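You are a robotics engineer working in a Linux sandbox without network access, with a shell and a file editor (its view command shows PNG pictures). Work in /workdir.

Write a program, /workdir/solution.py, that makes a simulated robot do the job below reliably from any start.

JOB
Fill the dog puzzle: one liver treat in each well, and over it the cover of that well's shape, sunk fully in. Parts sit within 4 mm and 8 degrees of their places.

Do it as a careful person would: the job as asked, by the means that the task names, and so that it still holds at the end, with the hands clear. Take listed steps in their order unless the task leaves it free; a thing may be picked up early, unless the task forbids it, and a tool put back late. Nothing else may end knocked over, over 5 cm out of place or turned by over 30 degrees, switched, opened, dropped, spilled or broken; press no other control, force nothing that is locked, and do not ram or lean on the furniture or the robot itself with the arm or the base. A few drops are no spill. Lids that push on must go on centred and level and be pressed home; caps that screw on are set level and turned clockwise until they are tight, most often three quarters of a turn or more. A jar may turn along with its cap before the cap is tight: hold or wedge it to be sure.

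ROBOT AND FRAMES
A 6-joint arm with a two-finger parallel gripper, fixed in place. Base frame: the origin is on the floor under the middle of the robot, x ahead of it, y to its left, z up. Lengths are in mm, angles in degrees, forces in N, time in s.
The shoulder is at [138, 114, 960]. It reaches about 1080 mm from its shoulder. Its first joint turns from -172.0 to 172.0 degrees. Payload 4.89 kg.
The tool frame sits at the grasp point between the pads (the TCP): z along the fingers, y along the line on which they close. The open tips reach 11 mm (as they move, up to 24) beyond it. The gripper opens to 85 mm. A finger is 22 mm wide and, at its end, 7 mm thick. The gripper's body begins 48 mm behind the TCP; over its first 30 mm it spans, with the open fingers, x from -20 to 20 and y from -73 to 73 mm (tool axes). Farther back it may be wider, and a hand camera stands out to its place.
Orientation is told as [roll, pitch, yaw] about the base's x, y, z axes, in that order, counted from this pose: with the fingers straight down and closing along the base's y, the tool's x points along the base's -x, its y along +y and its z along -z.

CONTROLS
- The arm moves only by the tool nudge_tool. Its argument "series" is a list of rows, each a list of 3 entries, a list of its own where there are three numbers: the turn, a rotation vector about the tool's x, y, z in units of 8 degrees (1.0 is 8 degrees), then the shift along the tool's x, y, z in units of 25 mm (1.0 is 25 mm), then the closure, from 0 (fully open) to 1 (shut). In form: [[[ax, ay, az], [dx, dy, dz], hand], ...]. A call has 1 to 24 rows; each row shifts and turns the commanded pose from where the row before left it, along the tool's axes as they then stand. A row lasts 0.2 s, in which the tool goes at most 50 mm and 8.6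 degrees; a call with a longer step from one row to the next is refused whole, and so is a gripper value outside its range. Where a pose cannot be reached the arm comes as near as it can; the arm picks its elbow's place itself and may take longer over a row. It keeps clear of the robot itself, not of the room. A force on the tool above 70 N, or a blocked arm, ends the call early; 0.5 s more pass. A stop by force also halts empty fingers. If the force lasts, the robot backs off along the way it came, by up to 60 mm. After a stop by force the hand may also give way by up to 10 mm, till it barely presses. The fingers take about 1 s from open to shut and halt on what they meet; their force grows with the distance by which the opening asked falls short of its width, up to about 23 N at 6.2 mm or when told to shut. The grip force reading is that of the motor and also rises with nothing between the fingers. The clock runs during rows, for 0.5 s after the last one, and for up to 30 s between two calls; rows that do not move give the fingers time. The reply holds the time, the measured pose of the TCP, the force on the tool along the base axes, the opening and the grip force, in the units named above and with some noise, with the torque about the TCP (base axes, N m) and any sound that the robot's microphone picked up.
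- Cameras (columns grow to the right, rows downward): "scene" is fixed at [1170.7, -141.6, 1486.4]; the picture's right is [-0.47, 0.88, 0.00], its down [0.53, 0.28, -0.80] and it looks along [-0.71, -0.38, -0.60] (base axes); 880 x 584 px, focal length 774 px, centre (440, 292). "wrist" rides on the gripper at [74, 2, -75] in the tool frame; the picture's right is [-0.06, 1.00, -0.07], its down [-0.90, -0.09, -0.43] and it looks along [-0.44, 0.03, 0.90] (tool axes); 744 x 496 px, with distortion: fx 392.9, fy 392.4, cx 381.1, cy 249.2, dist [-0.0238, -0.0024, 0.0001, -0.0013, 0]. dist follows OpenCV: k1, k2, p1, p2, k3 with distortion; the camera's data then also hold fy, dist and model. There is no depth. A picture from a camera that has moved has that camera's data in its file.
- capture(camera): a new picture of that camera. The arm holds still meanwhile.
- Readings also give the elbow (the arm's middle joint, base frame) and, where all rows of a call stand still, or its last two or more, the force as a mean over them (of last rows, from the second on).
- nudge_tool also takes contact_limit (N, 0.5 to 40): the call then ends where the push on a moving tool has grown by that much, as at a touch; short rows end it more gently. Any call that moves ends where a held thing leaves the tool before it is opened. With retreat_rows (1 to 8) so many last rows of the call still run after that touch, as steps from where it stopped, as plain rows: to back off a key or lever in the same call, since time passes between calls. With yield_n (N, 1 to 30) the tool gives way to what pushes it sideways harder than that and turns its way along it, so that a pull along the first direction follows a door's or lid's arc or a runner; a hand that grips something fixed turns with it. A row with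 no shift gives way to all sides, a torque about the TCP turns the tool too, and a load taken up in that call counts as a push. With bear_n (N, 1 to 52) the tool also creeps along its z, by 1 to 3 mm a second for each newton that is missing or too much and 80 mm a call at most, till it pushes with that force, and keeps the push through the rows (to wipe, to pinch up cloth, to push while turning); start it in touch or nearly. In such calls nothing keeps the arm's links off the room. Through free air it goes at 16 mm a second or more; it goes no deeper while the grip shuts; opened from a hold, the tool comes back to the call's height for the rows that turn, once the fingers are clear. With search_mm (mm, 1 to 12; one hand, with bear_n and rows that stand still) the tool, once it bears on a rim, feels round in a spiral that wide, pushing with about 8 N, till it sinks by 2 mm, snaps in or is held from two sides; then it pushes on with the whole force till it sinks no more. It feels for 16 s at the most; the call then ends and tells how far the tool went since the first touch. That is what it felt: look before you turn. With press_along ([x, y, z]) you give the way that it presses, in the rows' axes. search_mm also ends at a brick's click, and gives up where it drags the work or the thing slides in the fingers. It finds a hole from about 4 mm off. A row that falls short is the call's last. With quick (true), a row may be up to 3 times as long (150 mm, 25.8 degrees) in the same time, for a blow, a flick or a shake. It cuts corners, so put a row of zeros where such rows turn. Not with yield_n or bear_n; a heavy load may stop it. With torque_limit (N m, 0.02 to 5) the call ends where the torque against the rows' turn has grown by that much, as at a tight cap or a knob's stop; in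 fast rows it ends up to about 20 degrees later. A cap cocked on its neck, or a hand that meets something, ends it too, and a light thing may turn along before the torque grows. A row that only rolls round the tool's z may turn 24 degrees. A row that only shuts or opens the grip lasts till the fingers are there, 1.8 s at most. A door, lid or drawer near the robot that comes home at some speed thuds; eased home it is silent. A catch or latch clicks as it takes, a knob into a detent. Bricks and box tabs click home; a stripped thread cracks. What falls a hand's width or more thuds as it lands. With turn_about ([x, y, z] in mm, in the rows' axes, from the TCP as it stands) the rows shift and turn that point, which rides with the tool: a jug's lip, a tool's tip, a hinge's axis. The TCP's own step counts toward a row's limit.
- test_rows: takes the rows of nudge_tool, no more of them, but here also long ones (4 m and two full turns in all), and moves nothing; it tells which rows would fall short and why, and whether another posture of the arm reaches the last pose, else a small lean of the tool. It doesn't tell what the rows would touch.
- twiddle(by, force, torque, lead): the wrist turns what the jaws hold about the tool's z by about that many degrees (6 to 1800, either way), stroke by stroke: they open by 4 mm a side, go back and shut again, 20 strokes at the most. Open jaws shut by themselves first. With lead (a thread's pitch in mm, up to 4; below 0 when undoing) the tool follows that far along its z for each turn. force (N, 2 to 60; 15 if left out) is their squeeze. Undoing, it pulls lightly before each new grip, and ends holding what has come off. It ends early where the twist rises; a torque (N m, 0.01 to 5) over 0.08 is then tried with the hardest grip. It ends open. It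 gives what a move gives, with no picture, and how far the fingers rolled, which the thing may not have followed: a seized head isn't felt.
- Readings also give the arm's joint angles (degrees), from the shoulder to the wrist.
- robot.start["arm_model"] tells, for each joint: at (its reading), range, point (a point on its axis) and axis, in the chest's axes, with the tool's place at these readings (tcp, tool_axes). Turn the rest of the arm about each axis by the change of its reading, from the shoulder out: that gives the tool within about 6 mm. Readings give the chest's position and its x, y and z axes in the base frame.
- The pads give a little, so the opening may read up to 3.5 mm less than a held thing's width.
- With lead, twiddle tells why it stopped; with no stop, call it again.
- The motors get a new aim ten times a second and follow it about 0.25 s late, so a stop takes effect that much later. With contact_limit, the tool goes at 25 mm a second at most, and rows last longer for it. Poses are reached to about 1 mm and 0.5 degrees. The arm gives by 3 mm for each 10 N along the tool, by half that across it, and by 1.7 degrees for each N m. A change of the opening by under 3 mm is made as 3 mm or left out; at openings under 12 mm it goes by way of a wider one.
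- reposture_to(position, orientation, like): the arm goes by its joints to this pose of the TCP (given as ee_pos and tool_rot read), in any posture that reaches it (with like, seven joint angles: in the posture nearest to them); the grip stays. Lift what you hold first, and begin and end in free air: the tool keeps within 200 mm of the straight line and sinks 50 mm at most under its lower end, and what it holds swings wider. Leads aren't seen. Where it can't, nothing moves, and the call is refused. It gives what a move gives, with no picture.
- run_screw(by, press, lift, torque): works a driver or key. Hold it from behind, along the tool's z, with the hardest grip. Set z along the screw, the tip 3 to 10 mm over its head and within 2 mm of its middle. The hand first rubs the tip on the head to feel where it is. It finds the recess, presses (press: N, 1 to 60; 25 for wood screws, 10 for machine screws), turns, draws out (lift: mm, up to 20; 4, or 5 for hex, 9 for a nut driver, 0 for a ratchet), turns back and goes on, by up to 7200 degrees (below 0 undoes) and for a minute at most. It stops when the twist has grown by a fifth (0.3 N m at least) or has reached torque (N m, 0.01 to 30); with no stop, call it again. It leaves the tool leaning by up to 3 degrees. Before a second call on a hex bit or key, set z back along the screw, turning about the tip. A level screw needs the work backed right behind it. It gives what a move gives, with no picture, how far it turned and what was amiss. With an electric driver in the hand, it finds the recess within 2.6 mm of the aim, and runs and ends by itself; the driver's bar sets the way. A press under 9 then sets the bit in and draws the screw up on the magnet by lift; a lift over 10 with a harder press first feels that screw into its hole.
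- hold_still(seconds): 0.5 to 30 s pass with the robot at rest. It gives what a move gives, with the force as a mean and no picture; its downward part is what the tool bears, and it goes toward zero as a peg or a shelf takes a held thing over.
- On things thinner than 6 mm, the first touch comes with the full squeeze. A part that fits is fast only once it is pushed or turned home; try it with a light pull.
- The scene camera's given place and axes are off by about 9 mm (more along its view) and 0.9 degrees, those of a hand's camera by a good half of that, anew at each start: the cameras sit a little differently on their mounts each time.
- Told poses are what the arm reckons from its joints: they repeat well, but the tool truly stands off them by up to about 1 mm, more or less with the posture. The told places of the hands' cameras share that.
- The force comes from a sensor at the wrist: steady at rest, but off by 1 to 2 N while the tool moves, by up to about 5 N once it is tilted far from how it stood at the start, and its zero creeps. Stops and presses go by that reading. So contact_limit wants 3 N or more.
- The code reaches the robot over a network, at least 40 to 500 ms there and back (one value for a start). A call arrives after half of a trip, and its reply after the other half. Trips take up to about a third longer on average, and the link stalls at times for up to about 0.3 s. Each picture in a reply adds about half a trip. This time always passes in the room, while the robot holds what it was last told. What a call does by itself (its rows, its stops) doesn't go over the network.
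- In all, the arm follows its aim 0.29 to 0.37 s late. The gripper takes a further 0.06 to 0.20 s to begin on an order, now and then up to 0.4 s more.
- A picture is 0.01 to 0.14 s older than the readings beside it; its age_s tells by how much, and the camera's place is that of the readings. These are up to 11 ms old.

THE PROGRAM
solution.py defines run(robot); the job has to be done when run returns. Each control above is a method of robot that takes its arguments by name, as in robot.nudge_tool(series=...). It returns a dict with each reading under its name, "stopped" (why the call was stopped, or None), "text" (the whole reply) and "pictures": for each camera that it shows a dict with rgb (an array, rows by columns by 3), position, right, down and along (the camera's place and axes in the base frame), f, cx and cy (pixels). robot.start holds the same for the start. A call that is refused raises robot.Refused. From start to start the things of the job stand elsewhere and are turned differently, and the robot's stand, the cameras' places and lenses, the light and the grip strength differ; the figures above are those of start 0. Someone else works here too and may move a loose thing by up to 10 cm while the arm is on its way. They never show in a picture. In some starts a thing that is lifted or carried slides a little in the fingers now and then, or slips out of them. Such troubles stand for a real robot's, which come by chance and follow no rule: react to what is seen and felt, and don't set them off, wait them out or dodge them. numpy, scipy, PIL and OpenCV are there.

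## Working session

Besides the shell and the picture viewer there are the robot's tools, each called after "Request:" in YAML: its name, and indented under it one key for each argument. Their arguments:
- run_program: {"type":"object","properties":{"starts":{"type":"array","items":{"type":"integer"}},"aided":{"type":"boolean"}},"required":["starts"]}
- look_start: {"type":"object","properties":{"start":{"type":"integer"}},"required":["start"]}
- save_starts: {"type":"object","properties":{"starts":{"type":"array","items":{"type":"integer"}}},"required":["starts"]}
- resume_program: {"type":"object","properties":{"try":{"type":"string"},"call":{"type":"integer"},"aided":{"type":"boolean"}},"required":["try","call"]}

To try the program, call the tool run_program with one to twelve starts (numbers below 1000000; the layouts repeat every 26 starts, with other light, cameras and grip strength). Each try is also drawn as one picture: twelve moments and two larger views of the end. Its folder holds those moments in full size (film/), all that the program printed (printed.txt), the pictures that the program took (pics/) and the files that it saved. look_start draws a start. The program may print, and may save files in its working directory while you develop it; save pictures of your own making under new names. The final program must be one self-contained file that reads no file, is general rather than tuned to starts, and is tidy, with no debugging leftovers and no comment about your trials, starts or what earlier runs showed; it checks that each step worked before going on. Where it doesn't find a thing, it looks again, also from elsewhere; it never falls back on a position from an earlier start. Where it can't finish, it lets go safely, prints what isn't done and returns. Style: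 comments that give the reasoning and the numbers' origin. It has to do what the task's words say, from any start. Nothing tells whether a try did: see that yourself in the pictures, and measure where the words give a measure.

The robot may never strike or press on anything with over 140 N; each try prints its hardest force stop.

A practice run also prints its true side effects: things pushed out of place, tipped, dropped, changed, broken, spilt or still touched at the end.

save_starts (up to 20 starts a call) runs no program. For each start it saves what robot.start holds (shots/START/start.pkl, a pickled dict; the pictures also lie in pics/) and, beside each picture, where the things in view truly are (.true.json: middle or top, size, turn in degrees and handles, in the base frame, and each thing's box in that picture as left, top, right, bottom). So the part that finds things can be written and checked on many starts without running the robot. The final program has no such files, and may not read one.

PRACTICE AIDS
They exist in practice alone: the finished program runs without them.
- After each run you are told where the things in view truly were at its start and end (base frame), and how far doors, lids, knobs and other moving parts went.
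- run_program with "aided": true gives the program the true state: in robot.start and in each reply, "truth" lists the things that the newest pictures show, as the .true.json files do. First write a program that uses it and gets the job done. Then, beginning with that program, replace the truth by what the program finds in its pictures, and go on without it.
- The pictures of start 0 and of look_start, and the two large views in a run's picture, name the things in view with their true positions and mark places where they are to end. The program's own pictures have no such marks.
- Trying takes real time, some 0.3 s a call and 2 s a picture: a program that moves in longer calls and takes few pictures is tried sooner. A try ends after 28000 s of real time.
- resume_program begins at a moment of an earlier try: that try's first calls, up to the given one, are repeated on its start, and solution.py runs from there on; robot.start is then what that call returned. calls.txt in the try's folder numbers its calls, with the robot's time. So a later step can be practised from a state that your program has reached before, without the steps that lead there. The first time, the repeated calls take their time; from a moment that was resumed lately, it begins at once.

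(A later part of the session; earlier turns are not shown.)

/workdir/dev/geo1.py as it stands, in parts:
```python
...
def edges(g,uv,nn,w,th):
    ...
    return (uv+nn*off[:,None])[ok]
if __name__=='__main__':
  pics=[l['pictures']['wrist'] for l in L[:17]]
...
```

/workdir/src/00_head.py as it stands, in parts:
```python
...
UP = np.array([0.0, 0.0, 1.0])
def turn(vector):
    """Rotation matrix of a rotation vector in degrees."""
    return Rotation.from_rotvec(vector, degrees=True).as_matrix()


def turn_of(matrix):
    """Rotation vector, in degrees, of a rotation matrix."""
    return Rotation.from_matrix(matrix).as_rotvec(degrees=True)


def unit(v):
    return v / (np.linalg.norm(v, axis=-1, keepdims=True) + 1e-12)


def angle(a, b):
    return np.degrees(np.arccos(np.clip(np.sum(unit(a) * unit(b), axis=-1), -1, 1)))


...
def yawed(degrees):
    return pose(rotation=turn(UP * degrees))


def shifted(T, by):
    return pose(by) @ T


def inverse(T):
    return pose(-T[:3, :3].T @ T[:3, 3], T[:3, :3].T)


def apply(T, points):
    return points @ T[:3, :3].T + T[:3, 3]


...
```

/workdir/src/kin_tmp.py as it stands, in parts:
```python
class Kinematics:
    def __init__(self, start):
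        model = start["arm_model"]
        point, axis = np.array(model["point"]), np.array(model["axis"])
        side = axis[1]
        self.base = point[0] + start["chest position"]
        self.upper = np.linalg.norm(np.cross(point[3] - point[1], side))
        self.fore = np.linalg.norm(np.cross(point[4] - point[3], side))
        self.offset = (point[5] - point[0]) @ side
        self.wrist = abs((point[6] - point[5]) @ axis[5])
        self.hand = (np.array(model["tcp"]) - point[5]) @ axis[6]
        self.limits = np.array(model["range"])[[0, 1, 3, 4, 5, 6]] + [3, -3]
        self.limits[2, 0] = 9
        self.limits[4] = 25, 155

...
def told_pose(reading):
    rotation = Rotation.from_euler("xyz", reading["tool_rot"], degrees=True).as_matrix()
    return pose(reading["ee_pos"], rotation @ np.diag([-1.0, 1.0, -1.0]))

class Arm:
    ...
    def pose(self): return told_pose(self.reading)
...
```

View /workdir/pics/a.png

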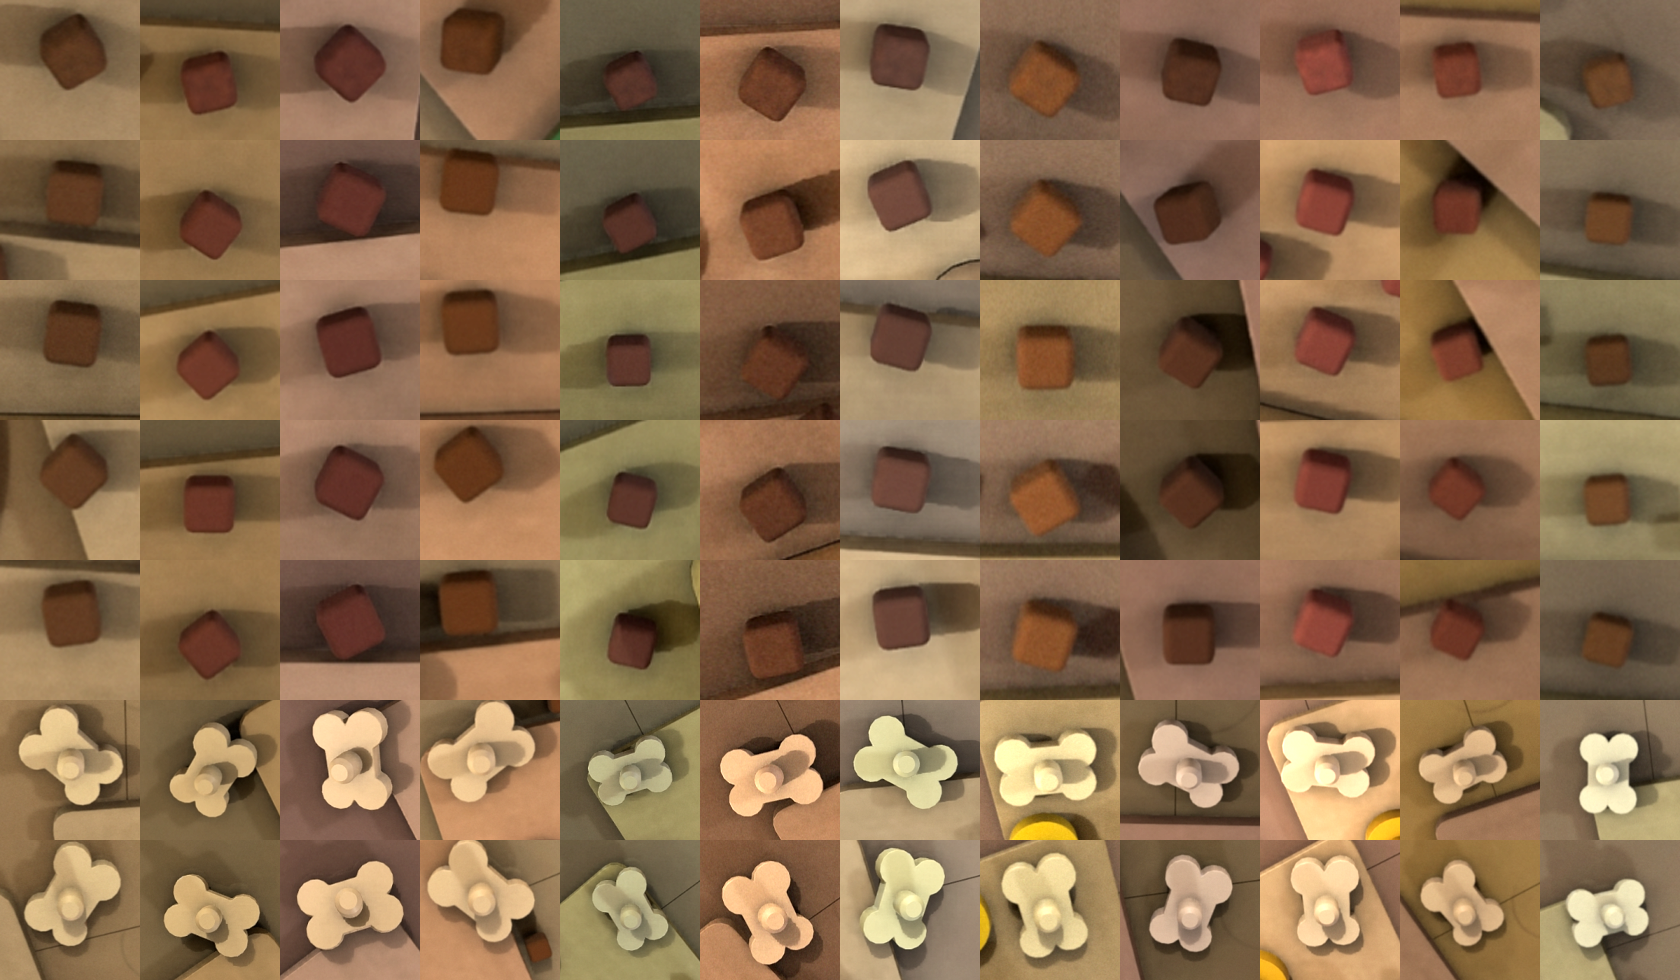

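```bash
cd /workdir/src && cat > 10_shapes.py <<'EOF'

# ----------------------------------------------------------------------------------------------
# The toy. Its measures were taken from close-up pictures and hold for a tray of 240 x 160 mm;
# the whole set comes a few percent larger or smaller, which the program measures as its scale.
# Outlines are signed distances (negative inside), about the middle of a well's pit.
# ----------------------------------------------------------------------------------------------
TRAY_HALF = np.array([120.0, 80.0])
TRAY_HEIGHT = 33.0
RECESS = 7.8        # depth of the shaped step on which a cover rests
PIT_FLOOR = 27.0    # depth, from the tray's top, of the pit that takes the treat
PLAY = 1.0          # between a cover and the wall of its well
PLATE = 12.0        # thickness of a cover without its knob
KNOB_TOP = 30.0
KNOB_RADIUS = 8.0
KNOB_CHAMFER = 2.3
CUBE = 16.0         # edge of a treat
CUBE_ROUNDING = 2.0
BOARD = 12.0        # the board under the tray (not part of the set, so never scaled)

TREAT = "treat"
# The covers in the leaflet's order, with the middle of each well in the tray's frame.
WELLS = {"house": (75, 37), "heart": (0, 37), "bone": (-75, 37),
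         "hexagon": (75, -37), "round": (0, -37), "square": (-75, -37)}
# The turn after which a shape looks the same (for the disc: the step in which turns are tried).
PERIOD = {"house": 360, "heart": 360, "bone": 180, "hexagon": 60, "round": 15, "square": 90,
          TREAT: 90}


def polygon(x, y, corners):
    corners = np.array(corners, float)
    distance, inside = np.inf, True
    for a, b in zip(corners, np.roll(corners, -1, 0)):
        e, u, v = b - a, x - a[0], y - a[1]
        t = np.clip((u * e[0] + v * e[1]) / (e @ e), 0, 1)
        distance = np.minimum(distance, np.hypot(u - t * e[0], v - t * e[1]))
        inside = inside & (e[0] * v > e[1] * u)
    return np.where(inside, -distance, distance)


def ring(count):
    """Unit vectors evenly round the z axis."""
    a = np.arange(count) * 2 * np.pi / count
    return np.column_stack([np.cos(a), np.sin(a), 0 * a])


def rounded_box(x, y, half_x, half_y, radius):
    u, v = abs(x) - half_x + radius, abs(y) - half_y + radius
    return np.hypot(np.maximum(u, 0), np.maximum(v, 0)) + np.minimum(np.maximum(u, v), 0) - radius


def heart(x, y):
    """Each half is the hull of a lobe and the rounded tip."""
    lobe, lobe_radius, tip, tip_radius = np.array([11.9, 7.9]), 16.6, np.array([0, -23.5]), 4.8
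    length, e = np.linalg.norm(tip - lobe), unit(tip - lobe)
    slope = (lobe_radius - tip_radius) / length
    x, y = abs(x) - lobe[0], y - lobe[1]
    u, v = x * e[0] + y * e[1], abs(x * e[1] - y * e[0])
    t = np.clip(u - v * slope / np.sqrt(1 - slope ** 2), 0, length)
    return np.hypot(u - t, v) - lobe_radius + slope * t


class Outline:
    """A flat shape: a table of its signed distance, and points along its rim."""

    def __init__(self, distance, half=48.0, cell=0.25, spacing=2.0):
        self.half, self.cell = half, cell
        axis = np.arange(-half, half + cell, cell)
        self.table = distance(*np.meshgrid(axis, axis))
        contours = cv2.findContours((self.table < 0).astype(np.uint8), cv2.RETR_EXTERNAL,
                                    cv2.CHAIN_APPROX_NONE)[0]
        x, y = axis[contours[0][::round(spacing / cell), 0]].T
        self.normals = unit(np.column_stack([distance(x + 0.01, y) - distance(x - 0.01, y),
                                             distance(x, y + 0.01) - distance(x, y - 0.01), 0 * x]))
        self.points = np.column_stack([x, y, 0 * x]) - self.normals * distance(x, y)[:, None]
        self.tangents = np.cross(UP, self.normals)

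    def distance(self, points):
        near = np.clip(points[..., :2], -self.half, self.half)
        i = np.rint((near + self.half) / self.cell).astype(int)
        return self.table[i[..., 1], i[..., 0]] + abs(points[..., :2] - near).max(-1)


RIM = {
    "house": Outline(lambda x, y: polygon(x, y, [(-18.5, -18.5), (18.5, -18.5), (18.5, 7.9),
                                                 (0, 25.4), (-18.5, 7.9)]) - 3.7),
    "heart": Outline(heart),
    "bone": Outline(lambda x, y: np.minimum(np.hypot(abs(x) - 19, abs(y) - 10.5) - 12.5,
                                            rounded_box(x, y, 19, 16.7, 0))),
    "hexagon": Outline(lambda x, y: polygon(x, y, 23.3 * ring(6)[:, :2]) - 4.4),
    "round": Outline(lambda x, y: np.hypot(x, y) - 25.6),
    "square": Outline(lambda x, y: rounded_box(x, y, 22.7, 22.7, 5.6)),
}
PIT = Outline(lambda x, y: polygon(x, y, 13.6 * ring(12)[:, :2]))
TRAY = Outline(lambda x, y: rounded_box(x, y, *TRAY_HALF, 16), half=160, cell=1.0, spacing=5.0)


def toward(points, eye, height):
    """Where the lines of sight from the points to the eye pass the given height."""
    return points + (eye - points) * ((height - points[:, 2:]) / (eye[2] - points[:, 2:] + 1e-9))


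def join(pieces):
    return tuple(np.concatenate(column) for column in zip(*pieces))


# The three functions below give the edges that an eye sees of a thing, as points and tangents.
# The eye and the edges are in the thing's frame. That of the tray lies in its top face; those
# of a cover and a treat lie in the middle of their undersides.
def tray_edges(eye, covered=()):
    pieces = [(TRAY.points, TRAY.tangents)]
    for name, (x, y) in WELLS.items():
        if name not in covered:
            rim, middle = RIM[name], np.array([x, y, 0])
            pit = PIT.points - RECESS * UP
            seen = rim.distance(toward(pit, eye - middle, 0)) < -1
            pieces += [(rim.points + middle, rim.tangents), (pit[seen] + middle, PIT.tangents[seen])]
    return join(pieces)


def cover_edges(eye, name):
    rim, around = RIM[name], ring(24)
    foot = rim.points - PLAY * rim.normals
    near, far = (PLATE, 0) if eye[2] > PLATE / 2 else (0, PLATE)
    wall = rim.distance(toward(foot + far * UP, eye, near)) > 1 - PLAY
    points, tangents = join([(foot + near * UP, rim.tangents),
                             (foot[wall] + far * UP, rim.tangents[wall])])
    # The knob: the far half of its shoulder, the rim of its flat top, and its two flanks.
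    shoulder = KNOB_TOP - KNOB_CHAMFER
    back = around[around @ eye < KNOB_RADIUS + 0.15 * eye[2]]
    flank = KNOB_RADIUS * unit(np.cross(UP, eye))
    slant = np.hypot(eye[0], eye[1]) / np.linalg.norm(eye)
    heights = np.linspace(PLATE + 2, shoulder - 2, int(9 * slant))[:, None] * UP
    upright = np.broadcast_to(UP, heights.shape)
    knob, along = join([(KNOB_RADIUS * back + shoulder * UP, np.cross(UP, back)),
                        (heights + flank, upright), (heights - flank, upright)])
    if near == 0:
        seen = rim.distance(toward(knob, eye, 0)) > 0
        return join([(points, tangents), (knob[seen], along[seen])])
    seen = np.all([np.hypot(*toward(points, eye, h)[:, :2].T) > KNOB_RADIUS + 1
                   for h in (PLATE + 4, PLATE + 10, shoulder)], axis=0)
    top = (KNOB_RADIUS - KNOB_CHAMFER) * around[::2] + KNOB_TOP * UP
    return join([(points[seen], tangents[seen]), (knob, along), (top, np.cross(UP, around[::2]))])


def treat_edges(eye):
    """The silhouette of a rounded cube: each edge between a seen face and an unseen one."""
    core, middle = CUBE / 2 - CUBE_ROUNDING, CUBE / 2 * UP
    eye, pieces = eye - middle, []
    for k in range(3):
        along, u, v = np.roll(np.eye(3), k, axis=0)
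        for a, b in ((u, v), (u, -v), (-u, v), (-u, -v)):
            da, db = eye @ a - CUBE / 2, eye @ b - CUBE / 2
            if da * db < 0:
                slant = np.hypot(da, db) / np.linalg.norm(eye)
                count = round(8 * slant)
                steps = ((np.arange(count) + 0.5) / max(count, 1) * 2 - 1)[:, None] * core
                line = middle + core * (a + b) + CUBE_ROUNDING * unit(a * abs(db) + b * abs(da))
                pieces.append((line + steps * along, np.tile(along, (count, 1))))
    return join(pieces)


def edges_of(kind):
    return treat_edges if kind == TREAT else lambda eye: cover_edges(eye, kind)

EOF
cat > 20_vision.py <<'EOF'

# ----------------------------------------------------------------------------------------------
# Seeing. Colours and light change too much to be trusted, so things are placed by fitting their
# edges to the pictures; colour only proposes where to try.
# ----------------------------------------------------------------------------------------------
BINS = 12           # edge directions told apart in the coarse search


def tip_reach(opening):
    """How far the fingertips reach beyond the TCP: an arc from 11 mm (open) to 24 mm (shut)."""
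    return 24 - 13 * ((opening - 10) / 75) ** 2


def sample(image, uv):
    """The image at pixel positions given as an array of shape (rows, columns, 2)."""
    return cv2.remap(image, uv.astype(np.float32), None, cv2.INTER_LINEAR,
                     borderMode=cv2.BORDER_REPLICATE)


def camera_pose(picture):
    axes = np.column_stack([picture["right"], picture["down"], picture["along"]])
    return pose(picture["position"], Rotation.from_matrix(axes).as_matrix())


class Mount:
    """The hand camera's pose in the tool frame: as told, and as measured on the tray."""

    def __init__(self, told):
        self.told, self.true = told, told.copy()


class View:
    """A picture with its camera. A hand picture also knows where the tool and fingers were."""

    def __init__(self, picture, mount=None, opening=85.0):
        self.mount, self.told = mount, camera_pose(picture)
        self.focal = np.array([picture["f"], picture.get("fy", picture["f"])])
        self.centre = np.array([picture["cx"], picture["cy"]])
        self.distortion = picture.get("dist", np.zeros(5))
        self.size = np.array(picture["rgb"].shape[1::-1])
        self.usable = np.zeros(picture["rgb"].shape[:2], np.uint8)
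        self.usable[4:-4, 4:-4] = 1
        if mount:
            self.tool = self.told @ inverse(mount.told)
            self.blank_fingers(opening)
        # Logarithms make contrast independent of the light. The two colour differences count
        # more than brightness, since shadows hardly show in them.
        r, g, b = cv2.split(np.log(picture["rgb"].astype(np.float32) + 25))
        self.colour = cv2.merge([cv2.GaussianBlur((r + g + b) / 3, (0, 0), 0.9),
                                 cv2.GaussianBlur(1.5 * (r - g), (0, 0), 1.2),
                                 cv2.GaussianBlur((r + g) / 2 - b, (0, 0), 1.2)])
        dx = cv2.Scharr(self.colour, -1, 1, 0, scale=1 / 32)
        dy = cv2.Scharr(self.colour, -1, 0, 1, scale=1 / 32)
        self.tensor = cv2.merge([(dx * dx).sum(2), (dx * dy).sum(2), (dy * dy).sum(2)])
        # Most of a picture is plain, so the median gradient measures the grain.
        self.grain = max(8 * np.median(self.tensor[::4, ::4, ::2].sum(2)), 0.012 ** 2)
        self.spread = {}

    @property
    def camera(self):
        return self.tool @ self.mount.true if self.mount else self.told

    def blank_fingers(self, opening):
        inner, tip = opening / 2 - 1.5, tip_reach(opening) + 1.5
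        pad = [(12.5, inner, tip), (12.5, inner + 11, tip), (14, inner + 20, tip - 22),
               (12.5, inner, tip - 42), (16, inner + 30, tip - 42)]
        links = [(21, inner + 4, tip - 40), (21, inner + 36, tip - 40), (21, 75, -48), (21, 0, -48)]
        for side in (1, -1):
            for piece in (pad, links):
                corners = np.array([(s * x, side * y, z) for x, y, z in piece for s in (1, -1)])
                X = apply(inverse(self.mount.true), corners)
                uv = X[:, :2] / X[:, 2:] * self.focal + self.centre
                cv2.fillConvexPoly(self.usable, cv2.convexHull(uv.astype(np.int32)), 0)

    def project(self, points):
        X = apply(inverse(self.camera), points)
        # Far outside the picture the lens polynomial would fold back into it: hence the clip.
        x, y = np.moveaxis(np.clip(X[..., :2] / np.maximum(X[..., 2:], 1e-3), -1.3, 1.3), -1, 0)
        k1, k2, p1, p2, k3 = self.distortion
        r = x * x + y * y
        radial = 1 + r * (k1 + r * (k2 + r * k3))
        return np.stack([x * radial + 2 * p1 * x * y + p2 * (r + 2 * x * x),
                         y * radial + 2 * p2 * x * y + p1 * (r + 2 * y * y)],
                        axis=-1) * self.focal + self.centre

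    def shows(self, uv):
        i = np.clip(np.rint(uv), 0, self.size - 1).astype(int)
        return self.usable[i[..., 1], i[..., 0]] > 0

    def sees(self, points):
        return self.shows(self.project(points))

    def range_to(self, point):
        return np.linalg.norm(point - self.camera[:3, 3])

    def outline(self, edges, T, scale):
        """A thing's edges as points in the room, their pixels and their normals in the picture."""
        points, tangents = edges(apply(inverse(T), self.camera[:3, 3]) / scale)
        both = apply(T, np.stack([points, points + 0.1 * tangents]) * scale)
        uv, ahead = self.project(both)
        return both[0], uv, unit((ahead - uv)[:, ::-1] * [-1, 1])

    def nearest_edges(self, uv, normals, reach):
        """Offset (px) along each normal to the likeliest edge there, and its clearness (0 to 1)."""
        steps = np.arange(-np.ceil(reach) - 1, np.ceil(reach) + 2)
        xx, xy, yy = np.moveaxis(sample(self.tensor, uv[:, None] + steps[:, None] * normals[:, None]),
                                 -1, 0)
        nx, ny = normals[:, :1], normals[:, 1:]
        across = np.maximum(xx * nx * nx + 2 * xy * nx * ny + yy * ny * ny, 0)
        clear = across / (across + self.grain) * (across / (xx + yy + 1e-12)) ** 4
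        slope = np.sqrt(across)
        a, b, c = slope[:, :-2], slope[:, 1:-1], slope[:, 2:]
        offset = steps[1:-1] + np.clip(0.5 * (a - c) / (a - 2 * b + c - 1e-9), -0.5, 0.5)
        clear = clear[:, 1:-1] * (b >= a) * (b > c)
        best = np.argmax(clear * b ** 0.3 * np.exp(-(offset / reach) ** 2), axis=1)
        rows = np.arange(len(uv))
        return offset[rows, best], clear[rows, best]

    def edge_maps(self, reach):
        """Per edge direction: how clearly such an edge runs within reach (px) of each pixel."""
        if reach not in self.spread:
            xx, xy, yy = cv2.split(self.tensor)
            energy = xx + yy + 1e-12
            clear = energy / (energy + 3 * self.grain) * self.usable
            disc = cv2.getStructuringElement(cv2.MORPH_ELLIPSE, (2 * reach - 1, 2 * reach - 1))
            maps = []
            for c, s, _ in ring(2 * BINS)[:BINS].tolist():
                aligned = cv2.pow((xx * c * c + 2 * xy * c * s + yy * s * s) / energy, 8)
                maps.append(cv2.GaussianBlur(cv2.dilate(clear * aligned, disc), (0, 0), reach / 2))
            self.spread[reach] = (255 * np.array(maps)).astype(np.uint8)
        return self.spread[reach]


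def edge_equations(view, edges, T, scale, reach):
    """Weighted linear equations that draw a thing's edges onto those of a picture. The unknowns:
    its shift and turn (6), its growth (1), and the camera's shift and turn on its mount (6)."""
    points, uv, normals = view.outline(edges, T, scale)
    offset, clear = view.nearest_edges(uv, normals, reach)
    camera = view.camera
    X = apply(inverse(camera), points)
    depth = np.maximum(X[:, 2:], 1)
    pull = np.column_stack([normals, -(normals * X[:, :2] / depth).sum(1)]) * view.focal[0] / depth
    world, lever = pull @ camera[:3, :3].T, points - T[:3, 3]
    rows = np.column_stack([world, np.radians(np.cross(lever, world)), (lever * world).sum(1),
                            -pull, -np.radians(np.cross(X, pull))])
    weight = np.sqrt(view.shows(uv) * clear) / (1 + (2 * offset / reach) ** 2)
    return rows * weight[:, None], offset * weight


def agreement(views, edges, T, scale, tolerance=0.6):
    """The share of a thing's edges that the pictures show within about tolerance mm."""
    found = shown = total = 0
    for view in views:
        _, uv, normals = view.outline(edges, T, scale)
        width = max(1.0, tolerance * view.focal[0] / view.range_to(T[:3, 3]))
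        offset, clear = view.nearest_edges(uv, normals, 1.5 * width)
        usable = view.shows(uv)
        found += np.sum(usable * clear * np.exp(-0.5 * (offset / width) ** 2))
        shown, total = shown + usable.sum(), total + len(uv)
    return found / max(shown, 0.4 * total, 1)


def refine(views, edges, T, scale, slack, prior=None, reaches=(3, 2, 2, 1.3, 1.3, 0.8, 0.8)):
    """Fit a pose to the pictures, seeking edges within a shrinking reach (mm). slack tells how
    far (mm, degrees) it may stray from the prior pose, along and about the axes given with it."""
    prior, axes = prior or (T, np.eye(3))
    stiff = np.kron(np.eye(2), axes.T) / np.array(slack, float)[:, None]
    for reach in reaches:
        away = np.r_[T[:3, 3] - prior[:3, 3], turn_of(T[:3, :3] @ prior[:3, :3].T)]
        pieces = [(stiff, -stiff @ away)]
        for view in views:
            pixels = max(2.0, reach * view.focal[0] / view.range_to(T[:3, 3]))
            rows, offset = edge_equations(view, edges, T, scale, pixels)
            pieces.append((rows[:, :6], offset))
        step = np.linalg.lstsq(*join(pieces), rcond=None)[0]
        T = pose(T[:3, 3] + step[:3], turn(step[3:]) @ T[:3, :3])
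    return T


def slide(views, edges, guesses, scale, radius, keep, axes=np.eye(3)[:2], step=1.5):
    """Coarse search: slide each guessed pose over a grid, and return the best few of them."""
    line = np.arange(-radius, radius + 0.1, step)
    shifts = np.stack(np.meshgrid(line, line), -1).reshape(-1, 2) @ axes
    middle = guesses[0][:3, 3]
    totals = np.zeros((len(guesses), len(shifts)))
    for view in views:
        maps = view.edge_maps(int(np.clip(step * view.focal[0] / view.range_to(middle), 1, 5)))
        for total, T in zip(totals, guesses):
            points, uv, normals = view.outline(edges, T, scale)
            centre = points.mean(0)
            moves = np.rint(view.project(centre + shifts) - view.project(centre)).astype(int)
            uv = np.rint(uv).astype(int)
            u = np.clip(uv[:, :1] + moves[:, 0], 0, view.size[0] - 1)
            v = np.clip(uv[:, 1:] + moves[:, 1], 0, view.size[1] - 1)
            direction = np.rint(np.arctan2(normals[:, 1:], normals[:, :1]) / np.pi * BINS)
            total += maps[direction.astype(int) % BINS, v, u].mean(0)
    order = np.argsort(-totals.max(1))[:keep]
    return [shifted(guesses[i], shifts[totals[i].argmax()]) for i in order]


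def level_grid(middle, half, cell):
    """Points of a level square, as an array like a picture."""
    line = np.arange(-half, half + cell, cell)
    x, y = np.meshgrid(line, line)
    return np.dstack([x, y, 0 * x]) + middle


def peaks(score, count, apart):
    """Indices of the highest local maxima."""
    top = (score == cv2.dilate(score, np.ones((2 * apart + 1,) * 2, np.uint8))) & (score > 0)
    return sorted(zip(*np.nonzero(top)), key=lambda i: -score[i])[:count]


def spot_tray(view, middle, half, count):
    """Rough (match, pose, scale) guesses of the tray: the picture is laid flat on the level of
    its top, and searched for a light slab with six darker wells."""
    cell = 3.0
    grid = level_grid(middle, half, cell)
    uv = view.project(grid)

    def detail(image):
        return cv2.GaussianBlur(image, (0, 0), 0.8) - cv2.GaussianBlur(image, (0, 0), 6)

    # The tanh keeps black pits, bright covers and glare from outweighing the faint well walls.
    flat = np.tanh(detail(sample(view.colour, uv)[..., 0]) / 0.1) * view.shows(uv)
    patch = level_grid(np.zeros(3), 150, cell)
    best, which, trials = np.zeros(flat.shape, np.float32), np.zeros(flat.shape, int), []
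    for scale in (0.93, 1.0, 1.07):
        model = sum(-1.0 * (RIM[name].distance(patch / scale - [x, y, 0]) < 0)
                    - (PIT.distance(patch / scale - [x, y, 0]) < 0) * 0.5
                    for name, (x, y) in WELLS.items())
        model = np.tanh(detail(model) / 0.3) * (TRAY.distance(patch / scale) < 0)
        model = (model / abs(model).sum()).astype(np.float32)
        for yaw in range(0, 360, 5):
            spin = cv2.getRotationMatrix2D(((len(patch) - 1) / 2,) * 2, -yaw, 1)
            score = cv2.filter2D(flat, -1, cv2.warpAffine(model, spin, model.shape),
                                 borderType=cv2.BORDER_CONSTANT)
            which[score > best] = len(trials)
            best = np.maximum(best, score)
            trials.append((yaw, scale))
    return [(best[i], pose(grid[i]) @ yawed(trials[which[i]][0]), trials[which[i]][1])
            for i in peaks(best, count, 30)]


def calibrate(views, T, scale, reaches):
    """Fit the tray's pose and scale together with the hand camera's place on its mount. Views
    with the hand turned and leaned in different ways tell the two apart."""
    mount = views[0].mount
    # The tray is level; the mount is told to some 5 mm and half a degree.
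    stiff = np.diag(1 / np.array([1e3, 1e3, 30, 0.02, 0.02, 1e3, 0.1, 3, 3, 3, 0.3, 0.3, 0.3]))
    for reach in reaches:
        off = inverse(mount.told) @ mount.true
        away = np.r_[0, 0, 0, np.degrees(np.cross(UP, T[:3, 2])), 0, off[:3, 3], turn_of(off[:3, :3])]
        pieces = [edge_equations(view, tray_edges, T, scale, reach) for view in views]
        step = np.linalg.lstsq(*join(pieces + [(stiff, -stiff @ away)]), rcond=None)[0]
        T = pose(T[:3, 3] + step[:3], turn(step[3:6]) @ T[:3, :3])
        scale *= 1 + step[6]
        mount.true = mount.true @ pose(step[7:10], turn(step[10:]))
    return T, scale

EOF
cd /workdir/dev && cat > lib.py <<'EOF'
import os,glob,pickle,json,time,sys
os.environ['OMP_NUM_THREADS']='1';os.environ['OPENBLAS_NUM_THREADS']='1'
for f in sorted(glob.glob('/workdir/src/[0-8]*.py')): exec(compile(open(f).read(),f,'exec'))
if 'Kinematics' not in globals(): exec(open('/workdir/src/kin_tmp.py').read())
np.set_printoptions(suppress=True,linewidth=200,precision=2)
def yaw_of(T): return np.degrees(np.arctan2(T[1,0],T[0,0]))
def wrap(a,p=360): return (a+p/2)%p-p/2
def draw(pic,view,items,centre=None,half=100,out=400):
    im=np.ascontiguousarray(np.clip(pic['rgb'][...,::-1]*1.4,0,255).astype(np.uint8))
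    if centre is None: k=1;o=np.zeros(2)
    else:
        k=out/(2*half);o=view.project(centre)-half
        im=cv2.warpAffine(im,np.array([[k,0,-k*o[0]],[0,k,-k*o[1]]]),(out,out),flags=cv2.INTER_CUBIC)
    for e,T,s in items:
        _,uv,_=view.outline(e,T,s)
        for p,ok in zip((uv-o)*k,view.shows(uv)): cv2.circle(im,tuple(np.rint(p*8).astype(int).tolist()),8,(255,255,0) if ok else (0,0,255),-1,cv2.LINE_AA,3)
    return im
EOF
cat > t_scene.py <<'EOF'
from lib import *
for s in sorted(map(int,os.listdir('../shots'))):
    d=pickle.load(open(f'../shots/{s}/start.pkl','rb')); t=json.load(open(f'../shots/{s}/pics/000_scene.true.json'))['things'][0]
    v=View(d['pictures']['scene']); C=v.camera; aim=C[:3,3]+C[:3,2]*(805-C[2,3])/C[2,2]
    t0=time.time(); r=spot_tray(v,aim,600,3)
    print(s,[(round(float(m),2),int(np.linalg.norm((T[:3,3]-t['centre'])[:2])),int(wrap(yaw_of(T)-t['yaw'])),sc) for m,T,sc in r[:2]],round(t['size'][0]/240,2),round(time.time()-t0,1))
EOF
python3 t_scene.py
```

```text
0 [(0.77, 34, -4, 1.0), (0.34, 689, 176, 1.0)] 1.07 1.5
1 [(0.78, 14, 1, 1.0), (0.37, 309, 56, 1.0)] 1.0 1.4
2 [(0.78, 11, -1, 0.93), (0.34, 505, -66, 0.93)] 0.94 1.3
3 [(0.75, 15, 0, 1.0), (0.35, 508, 160, 0.93)] 1.0 1.4
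4 [(0.69, 5, -1, 1.07), (0.35, 348, 39, 0.93)] 1.07 1.4
5 [(0.75, 37, -2, 0.93), (0.35, 743, 38, 0.93)] 0.94 1.4
6 [(0.75, 35, 1, 1.0), (0.34, 267, 47, 0.93)] 1.07 1.3
7 [(0.81, 21, -1, 0.93), (0.34, 574, 13, 0.93)] 0.97 1.4
8 [(0.75, 14, 2, 1.0), (0.32, 273, -33, 1.07)] 1.04 1.4
9 [(0.71, 58, 1, 1.0), (0.3, 808, -24, 0.93)] 0.94 1.4
10 [(0.76, 58, -2, 0.93), (0.36, 767, -122, 0.93)] 0.95 1.3
11 [(0.77, 16, 2, 0.93), (0.37, 559, -163, 0.93)] 0.93 1.4
12 [(0.76, 28, 2, 0.93), (0.33, 429, 137, 1.0)] 0.96 1.3
26 [(0.7, 42, 0, 1.07), (0.32, 561, 176, 0.93)] 1.07 1.4
27 [(0.77, 15, 1, 1.0), (0.35, 492, 171, 1.0)] 1.0 1.3
28 [(0.77, 5, -1, 0.93), (0.32, 474, 3, 0.93)] 0.94 1.4
29 [(0.73, 29, 0, 0.93), (0.31, 666, -15, 0.93)] 1.0 1.3
30 [(0.66, 10, -1, 1.07), (0.35, 278, 179, 1.0)] 1.07 1.4
31 [(0.62, 41, -2, 0.93), (0.31, 212, -122, 0.93)] 0.94 1.4
32 [(0.68, 7, 1, 1.0), (0.36, 260, -8, 0.93)] 1.07 1.4
33 [(0.74, 21, -1, 1.0), (0.32, 400, 8, 0.93)] 0.97 1.4
34 [(0.73, 22, -3, 1.07), (0.29, 277, -68, 1.07)] 1.04 1.4
35 [(0.79, 3, 1, 0.93), (0.34, 482, -174, 0.93)] 0.94 1.4
36 [(0.76, 25, 3, 1.0), (0.31, 705, 18, 1.0)] 0.95 1.4
37 [(0.79, 12, 2, 0.93), (0.33, 568, -163, 0.93)] 0.93 1.4
38 [(0.77, 7, -3, 0.93), (0.36, 274, -53, 0.93)] 0.96 1.4
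52 [(0.74, 19, 0, 1.07), (0.37, 528, 176, 0.93)] 1.07 1.4
53 [(0.78, 20, 1, 1.0), (0.38, 826, -44, 1.07)] 1.0 1.4
56 [(0.75, 16, -1, 1.07), (0.39, 239, -1, 1.07)] 1.07 1.4
57 [(0.65, 64, 3, 1.0), (0.32, 326, -117, 1.07)] 0.94 1.5
61 [(0.81, 14, 1, 0.93), (0.35, 481, -179, 0.93)] 0.94 1.3
79 [(0.73, 12, 1, 1.0), (0.34, 360, -129, 0.93)] 1.0 1.4
83 [(0.78, 6, -2, 0.93), (0.34, 498, 178, 0.93)] 0.94 1.4
```

```bash
cd /workdir/dev && cat >> lib.py <<'EOF'
def load(s,run='005',verbose=False):
    d=pickle.load(open(f'/workdir/shots/{s}/start.pkl','rb'))
    L=[l for l in pickle.load(open(f'/workdir/runs/{run}_start{s}/log.pkl','rb')) if 'wrist' in l['pictures']]
    m=Mount(inverse(told_pose(d))@camera_pose(d['pictures']['wrist']))
    t=json.load(open(f'/workdir/shots/{s}/pics/000_scene.true.json'))['things']
    c=np.array(t[0]['centre']); c[2]=805
    v=View(L[0]['pictures']['wrist'],m)
    mt,T,sc=spot_tray(v,c,200,1)[0]
    V=[v]; T,sc=calibrate(V,T,sc,(8,6,4,3,2)); ag=[]
    for l in L:
        if l['tag']=='p':
            v=View(l['pictures']['wrist'],m); V.append(v)
            T,sc=calibrate(V,T,sc,(16,16,12,8,8,5,3) if len(V)<5 else (8,5,3))
    T,sc=calibrate(V,T,sc,(3,2,2,2))
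    if verbose: print(s,round(mt,2),(T[:3,3]-[*t[0]['centre'][:2],t[0]['foot_top_z'][1]]),round(wrap(yaw_of(T)-t[0]['yaw']),2),round(sc*240-t[0]['size'][0],2),np.array([agreement([v],tray_edges,T,sc) for v in V]),(inverse(m.told)@m.true)[:3,3],turn_of((inverse(m.told)@m.true)[:3,:3]))
    return d,L,m,T,sc,t
EOF
python3 - <<'EOF'
from lib import *
for s in range(1,13): d,L,m,T,sc,t=load(s,verbose=True)
d,L,m,T,sc,t=load(0,'003',True)
ims=[draw(l['pictures']['wrist'],View(l['pictures']['wrist'],m),[(tray_edges,T,sc)]) for l in (L[4],L[11])]
cv2.imwrite('../pics/a.png',np.hstack(ims))
EOF
```

```text
1 0.71 [-0.22  0.07  0.01] -0.18 -0.75 [0.84 0.87 0.82 0.86 0.84 0.88 0.87] [ 1.43  5.36 -0.55] [-0.09 -0.58 -0.44]
2 0.73 [-0.73 -0.48 -0.22] 0.22 -0.05 [0.87 0.9  0.88 0.89 0.9  0.92 0.91] [ 0.93 -2.39  1.8 ] [ 0.64 -0.28  0.14]
3 0.73 [ 0.31  0.07 -0.28] -0.45 -0.45 [0.89 0.93 0.88 0.9  0.86 0.89 0.92] [-0.05  2.86 -0.33] [-0.    0.07 -0.22]
4 0.67 [ 0.04 -0.42 -1.1 ] -0.12 -0.36 [0.83 0.87 0.81 0.84 0.85 0.8  0.85] [ 5.35  7.74 -2.59] [-0.22  0.15  0.08]
5 0.73 [-0.18  0.34  0.67] -0.18 -0.25 [0.87 0.88 0.79 0.83 0.89 0.91 0.88] [-0.22 -3.51  2.2 ] [ 0.04 -0.12 -0.08]
6 0.64 [-0.26  0.59 -0.4 ] -0.34 -0.85 [0.83 0.85 0.81 0.87 0.82 0.88 0.88] [-0.07 -5.97 13.05] [-0.03 -0.29  0.38]
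7 0.68 [-0.13 -0.49 -0.31] 0.19 -0.22 [0.89 0.92 0.89 0.91 0.92 0.93 0.92] [ 3.26  5.76 -1.25] [ 0.44 -0.3   0.55]
8 0.65 [ 0.02 -0.43 -0.05] -0.68 0.45 [0.77 0.81 0.76 0.8  0.79 0.8  0.78] [ 1.66 -2.1   1.32] [-0.1   0.01  0.28]
9 0.72 [ 0.18 -0.45 -0.5 ] 0.34 -0.14 [0.86 0.86 0.83 0.9  0.88 0.88 0.89] [ 0.45  0.79 -1.19] [ 0.3  -0.09  0.26]
10 0.7 [0.26 0.1  0.04] 0.32 -0.55 [0.81 0.86 0.81 0.88 0.85 0.86 0.83] [0.78 2.45 0.92] [ 0.25  0.31 -0.03]
11 0.69 [-0.76 -0.06  1.12] -0.37 -0.56 [0.76 0.8  0.76 0.82 0.77 0.81 0.8 ] [ 1.72 -1.08 -7.98] [-0.63  0.6   0.12]
12 0.67 [0.18 1.76 0.44] -0.33 0.49 [0.76 0.81 0.79 0.78 0.8  0.81 0.8 ] [ 1.79 -5.4  -1.2 ] [-0.32 -0.31 -0.08]
0 0.71 [-1.15 -0.01 -1.32] -0.48 0.16 [0.84 0.86 0.87 0.88 0.88 0.85 0.88 0.88 0.84 0.88] [ 5.01 -1.37 -2.2 ] [-0.12 -0.25  0.54]
```

View /workdir/pics/a.png

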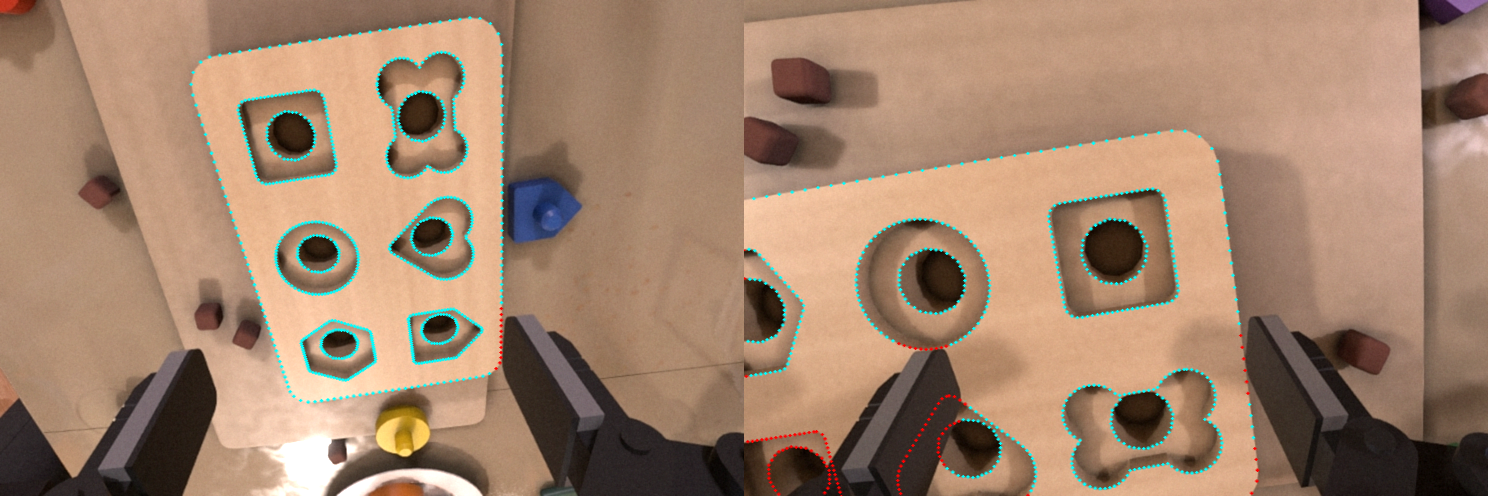

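```bash
cd /workdir/dev && cat > t_parts.py <<'EOF'
from lib import *
from multiprocessing import Pool
def locate(kind,views,xy,board,scale,radius=15):
    stands=[pose([*xy,board]),pose([*xy,board-BOARD])]
    if kind!=TREAT: stands+=[pose([*xy,board-4],turn(19*a)) for a in ring(8)]
    yaws=[0] if kind=='round' else range(0,PERIOD[kind],10)
    e=edges_of(kind)
    G=slide(views,e,[S@yawed(y) for S in stands for y in yaws],scale,radius,6)
    slack=(5,5,1,.3,.3,20) if kind==TREAT else (5,5,5,10,10,20)
    F=[refine(views,e,T,scale,slack) for T in G]
    return max(((agreement(views,e,T,scale),T) for T in F),key=lambda a:a[0])
def job(s):
    d,L,m,P,sc,t=load(s); C=[l for l in L if l['tag']=='c']; out=[]; txt=''; t0=time.time()
    for th in t[1:13]:
        ls=[l for l in C if l['thing']['centre']==th['centre']]; V=[View(l['pictures']['wrist'],m) for l in ls]
        kind=TREAT if 'liver' in th['name'] else th['name'].split()[0]
        a,T=locate(kind,V,np.array(th['centre'][:2])+[5,-4],P[2,3]-33*sc,sc)
        mid=[0,{'heart':-1.9,'house':3.45}.get(kind,0),8 if kind==TREAT else 15]
        e=apply(T,np.array(mid)*sc)-th['centre']
        txt+=f" {kind[:3]} {a:.2f} {np.linalg.norm(e):.1f}"+(f" Y{wrap(yaw_of(T)-th['yaw'],PERIOD[kind]):.0f}" if kind!='round' and abs(wrap(yaw_of(T)-th['yaw'],PERIOD[kind]))>1.5 else '')+(f" T{angle(T[:3,2],UP):.0f}/{th['tilt']}" if abs(angle(T[:3,2],UP)-th['tilt']%90)>1.5 else '')+'|'
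        out.append((kind,T,[l['pictures']['wrist'] for l in ls]))
    pickle.dump((m.told,m.true,P,sc,out),open(f'fit{s}.pkl','wb'))
    return f'{s} {time.time()-t0:.0f}s'+txt
if __name__=='__main__':
    for r in Pool(2).imap(job,range(1,13)): print(r)
EOF
python3 t_parts.py
```

```text
1 5s tre 0.72 0.9| tre 0.67 0.9 Y-3| tre 0.76 0.7| tre 0.70 0.6| tre 0.75 0.8 Y-2| tre 0.65 0.9 Y2| bon 0.74 0.8| hea 0.68 0.9 T2/0| hou 0.75 0.8| squ 0.67 0.3| rou 0.70 0.6| hex 0.71 0.9|
2 4s tre 0.82 1.5| tre 0.78 1.5 Y2| tre 0.81 1.7| tre 0.83 1.2| tre 0.77 1.6| tre 0.78 1.2| bon 0.77 1.1| hea 0.71 1.1| hou 0.73 0.7| squ 0.70 0.4| rou 0.76 0.9| hex 0.75 1.2|
3 4s tre 0.81 0.8| tre 0.77 1.0| tre 0.87 0.7| tre 0.81 0.7| tre 0.77 0.6| tre 0.75 0.4| bon 0.66 0.6 T20/25| hea 0.78 1.1| hou 0.78 0.5| squ 0.73 0.6| rou 0.74 0.6 T2/0| hex 0.77 0.6|
4 4s tre 0.75 1.8| tre 0.73 2.1| tre 0.77 1.6| tre 0.73 1.7| tre 0.74 1.7| tre 0.78 1.8| bon 0.69 0.7| hea 0.69 0.9 T2/0| hou 0.75 1.2| squ 0.70 0.6| rou 0.70 0.8| hex 0.73 1.1|
5 4s tre 0.67 0.4| tre 0.67 1.1 Y-2| tre 0.80 1.0| tre 0.82 0.4| tre 0.73 0.4| tre 0.75 0.7| bon 0.70 0.6| hea 0.73 0.9| hou 0.70 0.8| squ 0.71 0.5| rou 0.60 0.9 T2/0| hex 0.75 2.0|
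6 4s tre 0.69 0.3| tre 0.65 0.6| tre 0.65 29.0 Y-23| tre 0.68 1.2| tre 0.55 1.4| tre 0.66 1.4| bon 0.71 0.8| hea 0.72 0.7| hou 0.73 0.6| squ 0.74 0.9 Y3 T19/17| rou 0.68 0.4| hex 0.68 0.9|
7 4s tre 0.83 1.2| tre 0.81 0.9| tre 0.79 1.1| tre 0.83 0.8| tre 0.80 1.0| tre 0.81 1.3| bon 0.79 0.2| hea 0.75 1.0| hou 0.81 0.4| squ 0.77 0.5| rou 0.72 0.4 T2/0| hex 0.73 0.3|
8 5s tre 0.65 0.8| tre 0.57 0.7| tre 0.70 0.2| tre 0.59 0.6 Y-3| tre 0.62 0.3| tre 0.67 0.5 Y2| bon 0.68 0.4| hea 0.69 1.1| hou 0.68 1.2 T2/0| squ 0.71 0.5| rou 0.65 1.0| hex 0.64 1.3|
9 4s tre 0.80 0.8| tre 0.76 0.7| tre 0.67 1.1 Y2| tre 0.68 1.4 Y-2| tre 0.81 0.7| tre 0.74 0.7| bon 0.76 1.0| hea 0.64 1.4| hou 0.72 0.4 T2/0| squ 0.72 0.8| rou 0.72 0.6| hex 0.74 1.4|
10 4s tre 0.74 1.4 Y-2| tre 0.81 1.8| tre 0.75 1.7 Y3| tre 0.81 1.7| tre 0.70 1.6 Y2| tre 0.75 1.5 Y2| bon 0.72 0.3| hea 0.72 1.2| hou 0.80 1.2| squ 0.68 1.3| rou 0.69 0.7 T2/0| hex 0.74 0.4|
11 4s tre 0.76 0.5| tre 0.64 1.4 Y-3| tre 0.72 0.9| tre 0.70 0.8| tre 0.69 1.0 Y3| tre 0.72 1.0 Y3| bon 0.74 1.3| hea 0.70 1.9 T2/0| hou 0.67 1.4 T2/0| squ 0.77 1.1| rou 0.70 1.6 T2/0| hex 0.70 1.7|
12 4s tre 0.64 0.9| tre 0.71 1.8 Y-10| tre 0.76 1.0| tre 0.76 1.3 Y-2| tre 0.74 1.3| tre 0.62 1.8| bon 0.71 2.1| hea 0.64 2.6 T2/0| hou 0.65 1.4 T3/0| squ 0.71 1.1 T2/0| rou 0.65 1.1| hex 0.66 2.8 T2/0|
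```

```bash
cd /workdir/dev && cat > t_dims.py <<'EOF'
import lib
from lib import *
D=[]
for s in (2,3,7,9,10):
    told,true,P,sc,out=pickle.load(open(f'fit{s}.pkl','rb')); m=Mount(told); m.true=true
    for kind,T,pics in out[3:]: D.append([kind,T,[View(p,m) for p in pics],sc,pics,P])
def score(tr):
    a=[]
    for d in D:
        kind,T,V,sc=d[:4]
        if (kind==TREAT)!=tr: continue
        e=lib.edges_of(kind); T=refine(V,e,T,sc,(5,5,3,.3,.3,20) if tr else (5,5,5,10,10,20),reaches=(1.3,1.3,.8,.8,.8)); d[1]=T; a.append(agreement(V,e,T,sc,.3))
    return np.mean(a)
for n,vals,tr in [('PLATE',(8,9,10,11,12),0),('PLAY',(.6,.8,1,1.2,1.4),0),('KNOB_RADIUS',(7.5,7.75,8,8.25),0),('KNOB_TOP',(28,29,30,31),0),('KNOB_CHAMFER',(1.5,2,2.5,3),0),('PLATE',(9,9.5,10,10.5,11),0),('CUBE',(15.5,15.75,16,16.25),1),('CUBE_ROUNDING',(1,1.5,2,2.5,3,3.5),1)]:
    r=[]
    for v in vals: setattr(lib,n,v); r.append(score(bool(tr)))
    setattr(lib,n,vals[int(np.argmax(r))]); print(n,vals,np.round(np.array(r)*100,1))
score(False)
print([ (d[0][:3],round(float(d[1][2,3]-d[5][2,3]+33*d[3]),1),round(float(angle(d[1][:3,2],UP)),1)) for d in D[:27]])
cv2.imwrite('../pics/a.png',np.vstack([np.hstack([draw(d[4][k],d[2][k],[(lib.edges_of(d[0]),d[1],d[3])],d[1][:3,3]+12*UP,45 if d[0]==TREAT else 85,340) for d in D[11:16]]) for k in (0,1)]))
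EOF
python3 t_dims.py
```

```text
PLATE (8, 9, 10, 11, 12) [56.1 63.5 66.7 68.9 69.4]
PLAY (0.6, 0.8, 1, 1.2, 1.4) [55.6 63.4 69.6 70.9 66. ]
KNOB_RADIUS (7.5, 7.75, 8, 8.25) [73.1 72.6 71.  69.1]
KNOB_TOP (28, 29, 30, 31) [71.2 73.1 73.2 71.8]
KNOB_CHAMFER (1.5, 2, 2.5, 3) [69.9 71.6 73.9 72.4]
PLATE (9, 9.5, 10, 10.5, 11) [60.4 64.8 67.1 69.2 71. ]
CUBE (15.5, 15.75, 16, 16.25) [84.8 81.3 72.  61.6]
CUBE_ROUNDING (1, 1.5, 2, 2.5, 3, 3.5) [68.4 79.  84.9 84.6 79.1 71. ]
[('tre', 1.6, 0.3), ('tre', 1.4, 0.1), ('tre', 1.7, 0.2), ('bon', -3.1, 12.7), ('hea', -9.4, 1.0), ('hou', 1.2, 1.2), ('squ', -10.2, 1.3), ('rou', -4.0, 16.8), ('hex', -9.6, 0.8), ('tre', 1.6, 0.2), ('tre', -10.5, 0.4), ('tre', -10.0, 0.4), ('bon', -2.0, 24.6), ('hea', -9.9, 0.9), ('hou', 1.5, 0.7), ('squ', 1.7, 1.0), ('rou', 1.6, 1.2), ('hex', 1.5, 0.4), ('tre', -10.5, 0.6), ('tre', 1.8, 0.4), ('tre', 2.3, 0.3), ('bon', -2.4, 16.8), ('hea', 2.3, 0.9), ('hou', -11.0, 0.8), ('squ', 1.4, 0.3), ('rou', 1.3, 1.0), ('hex', -10.5, 0.4)]
```

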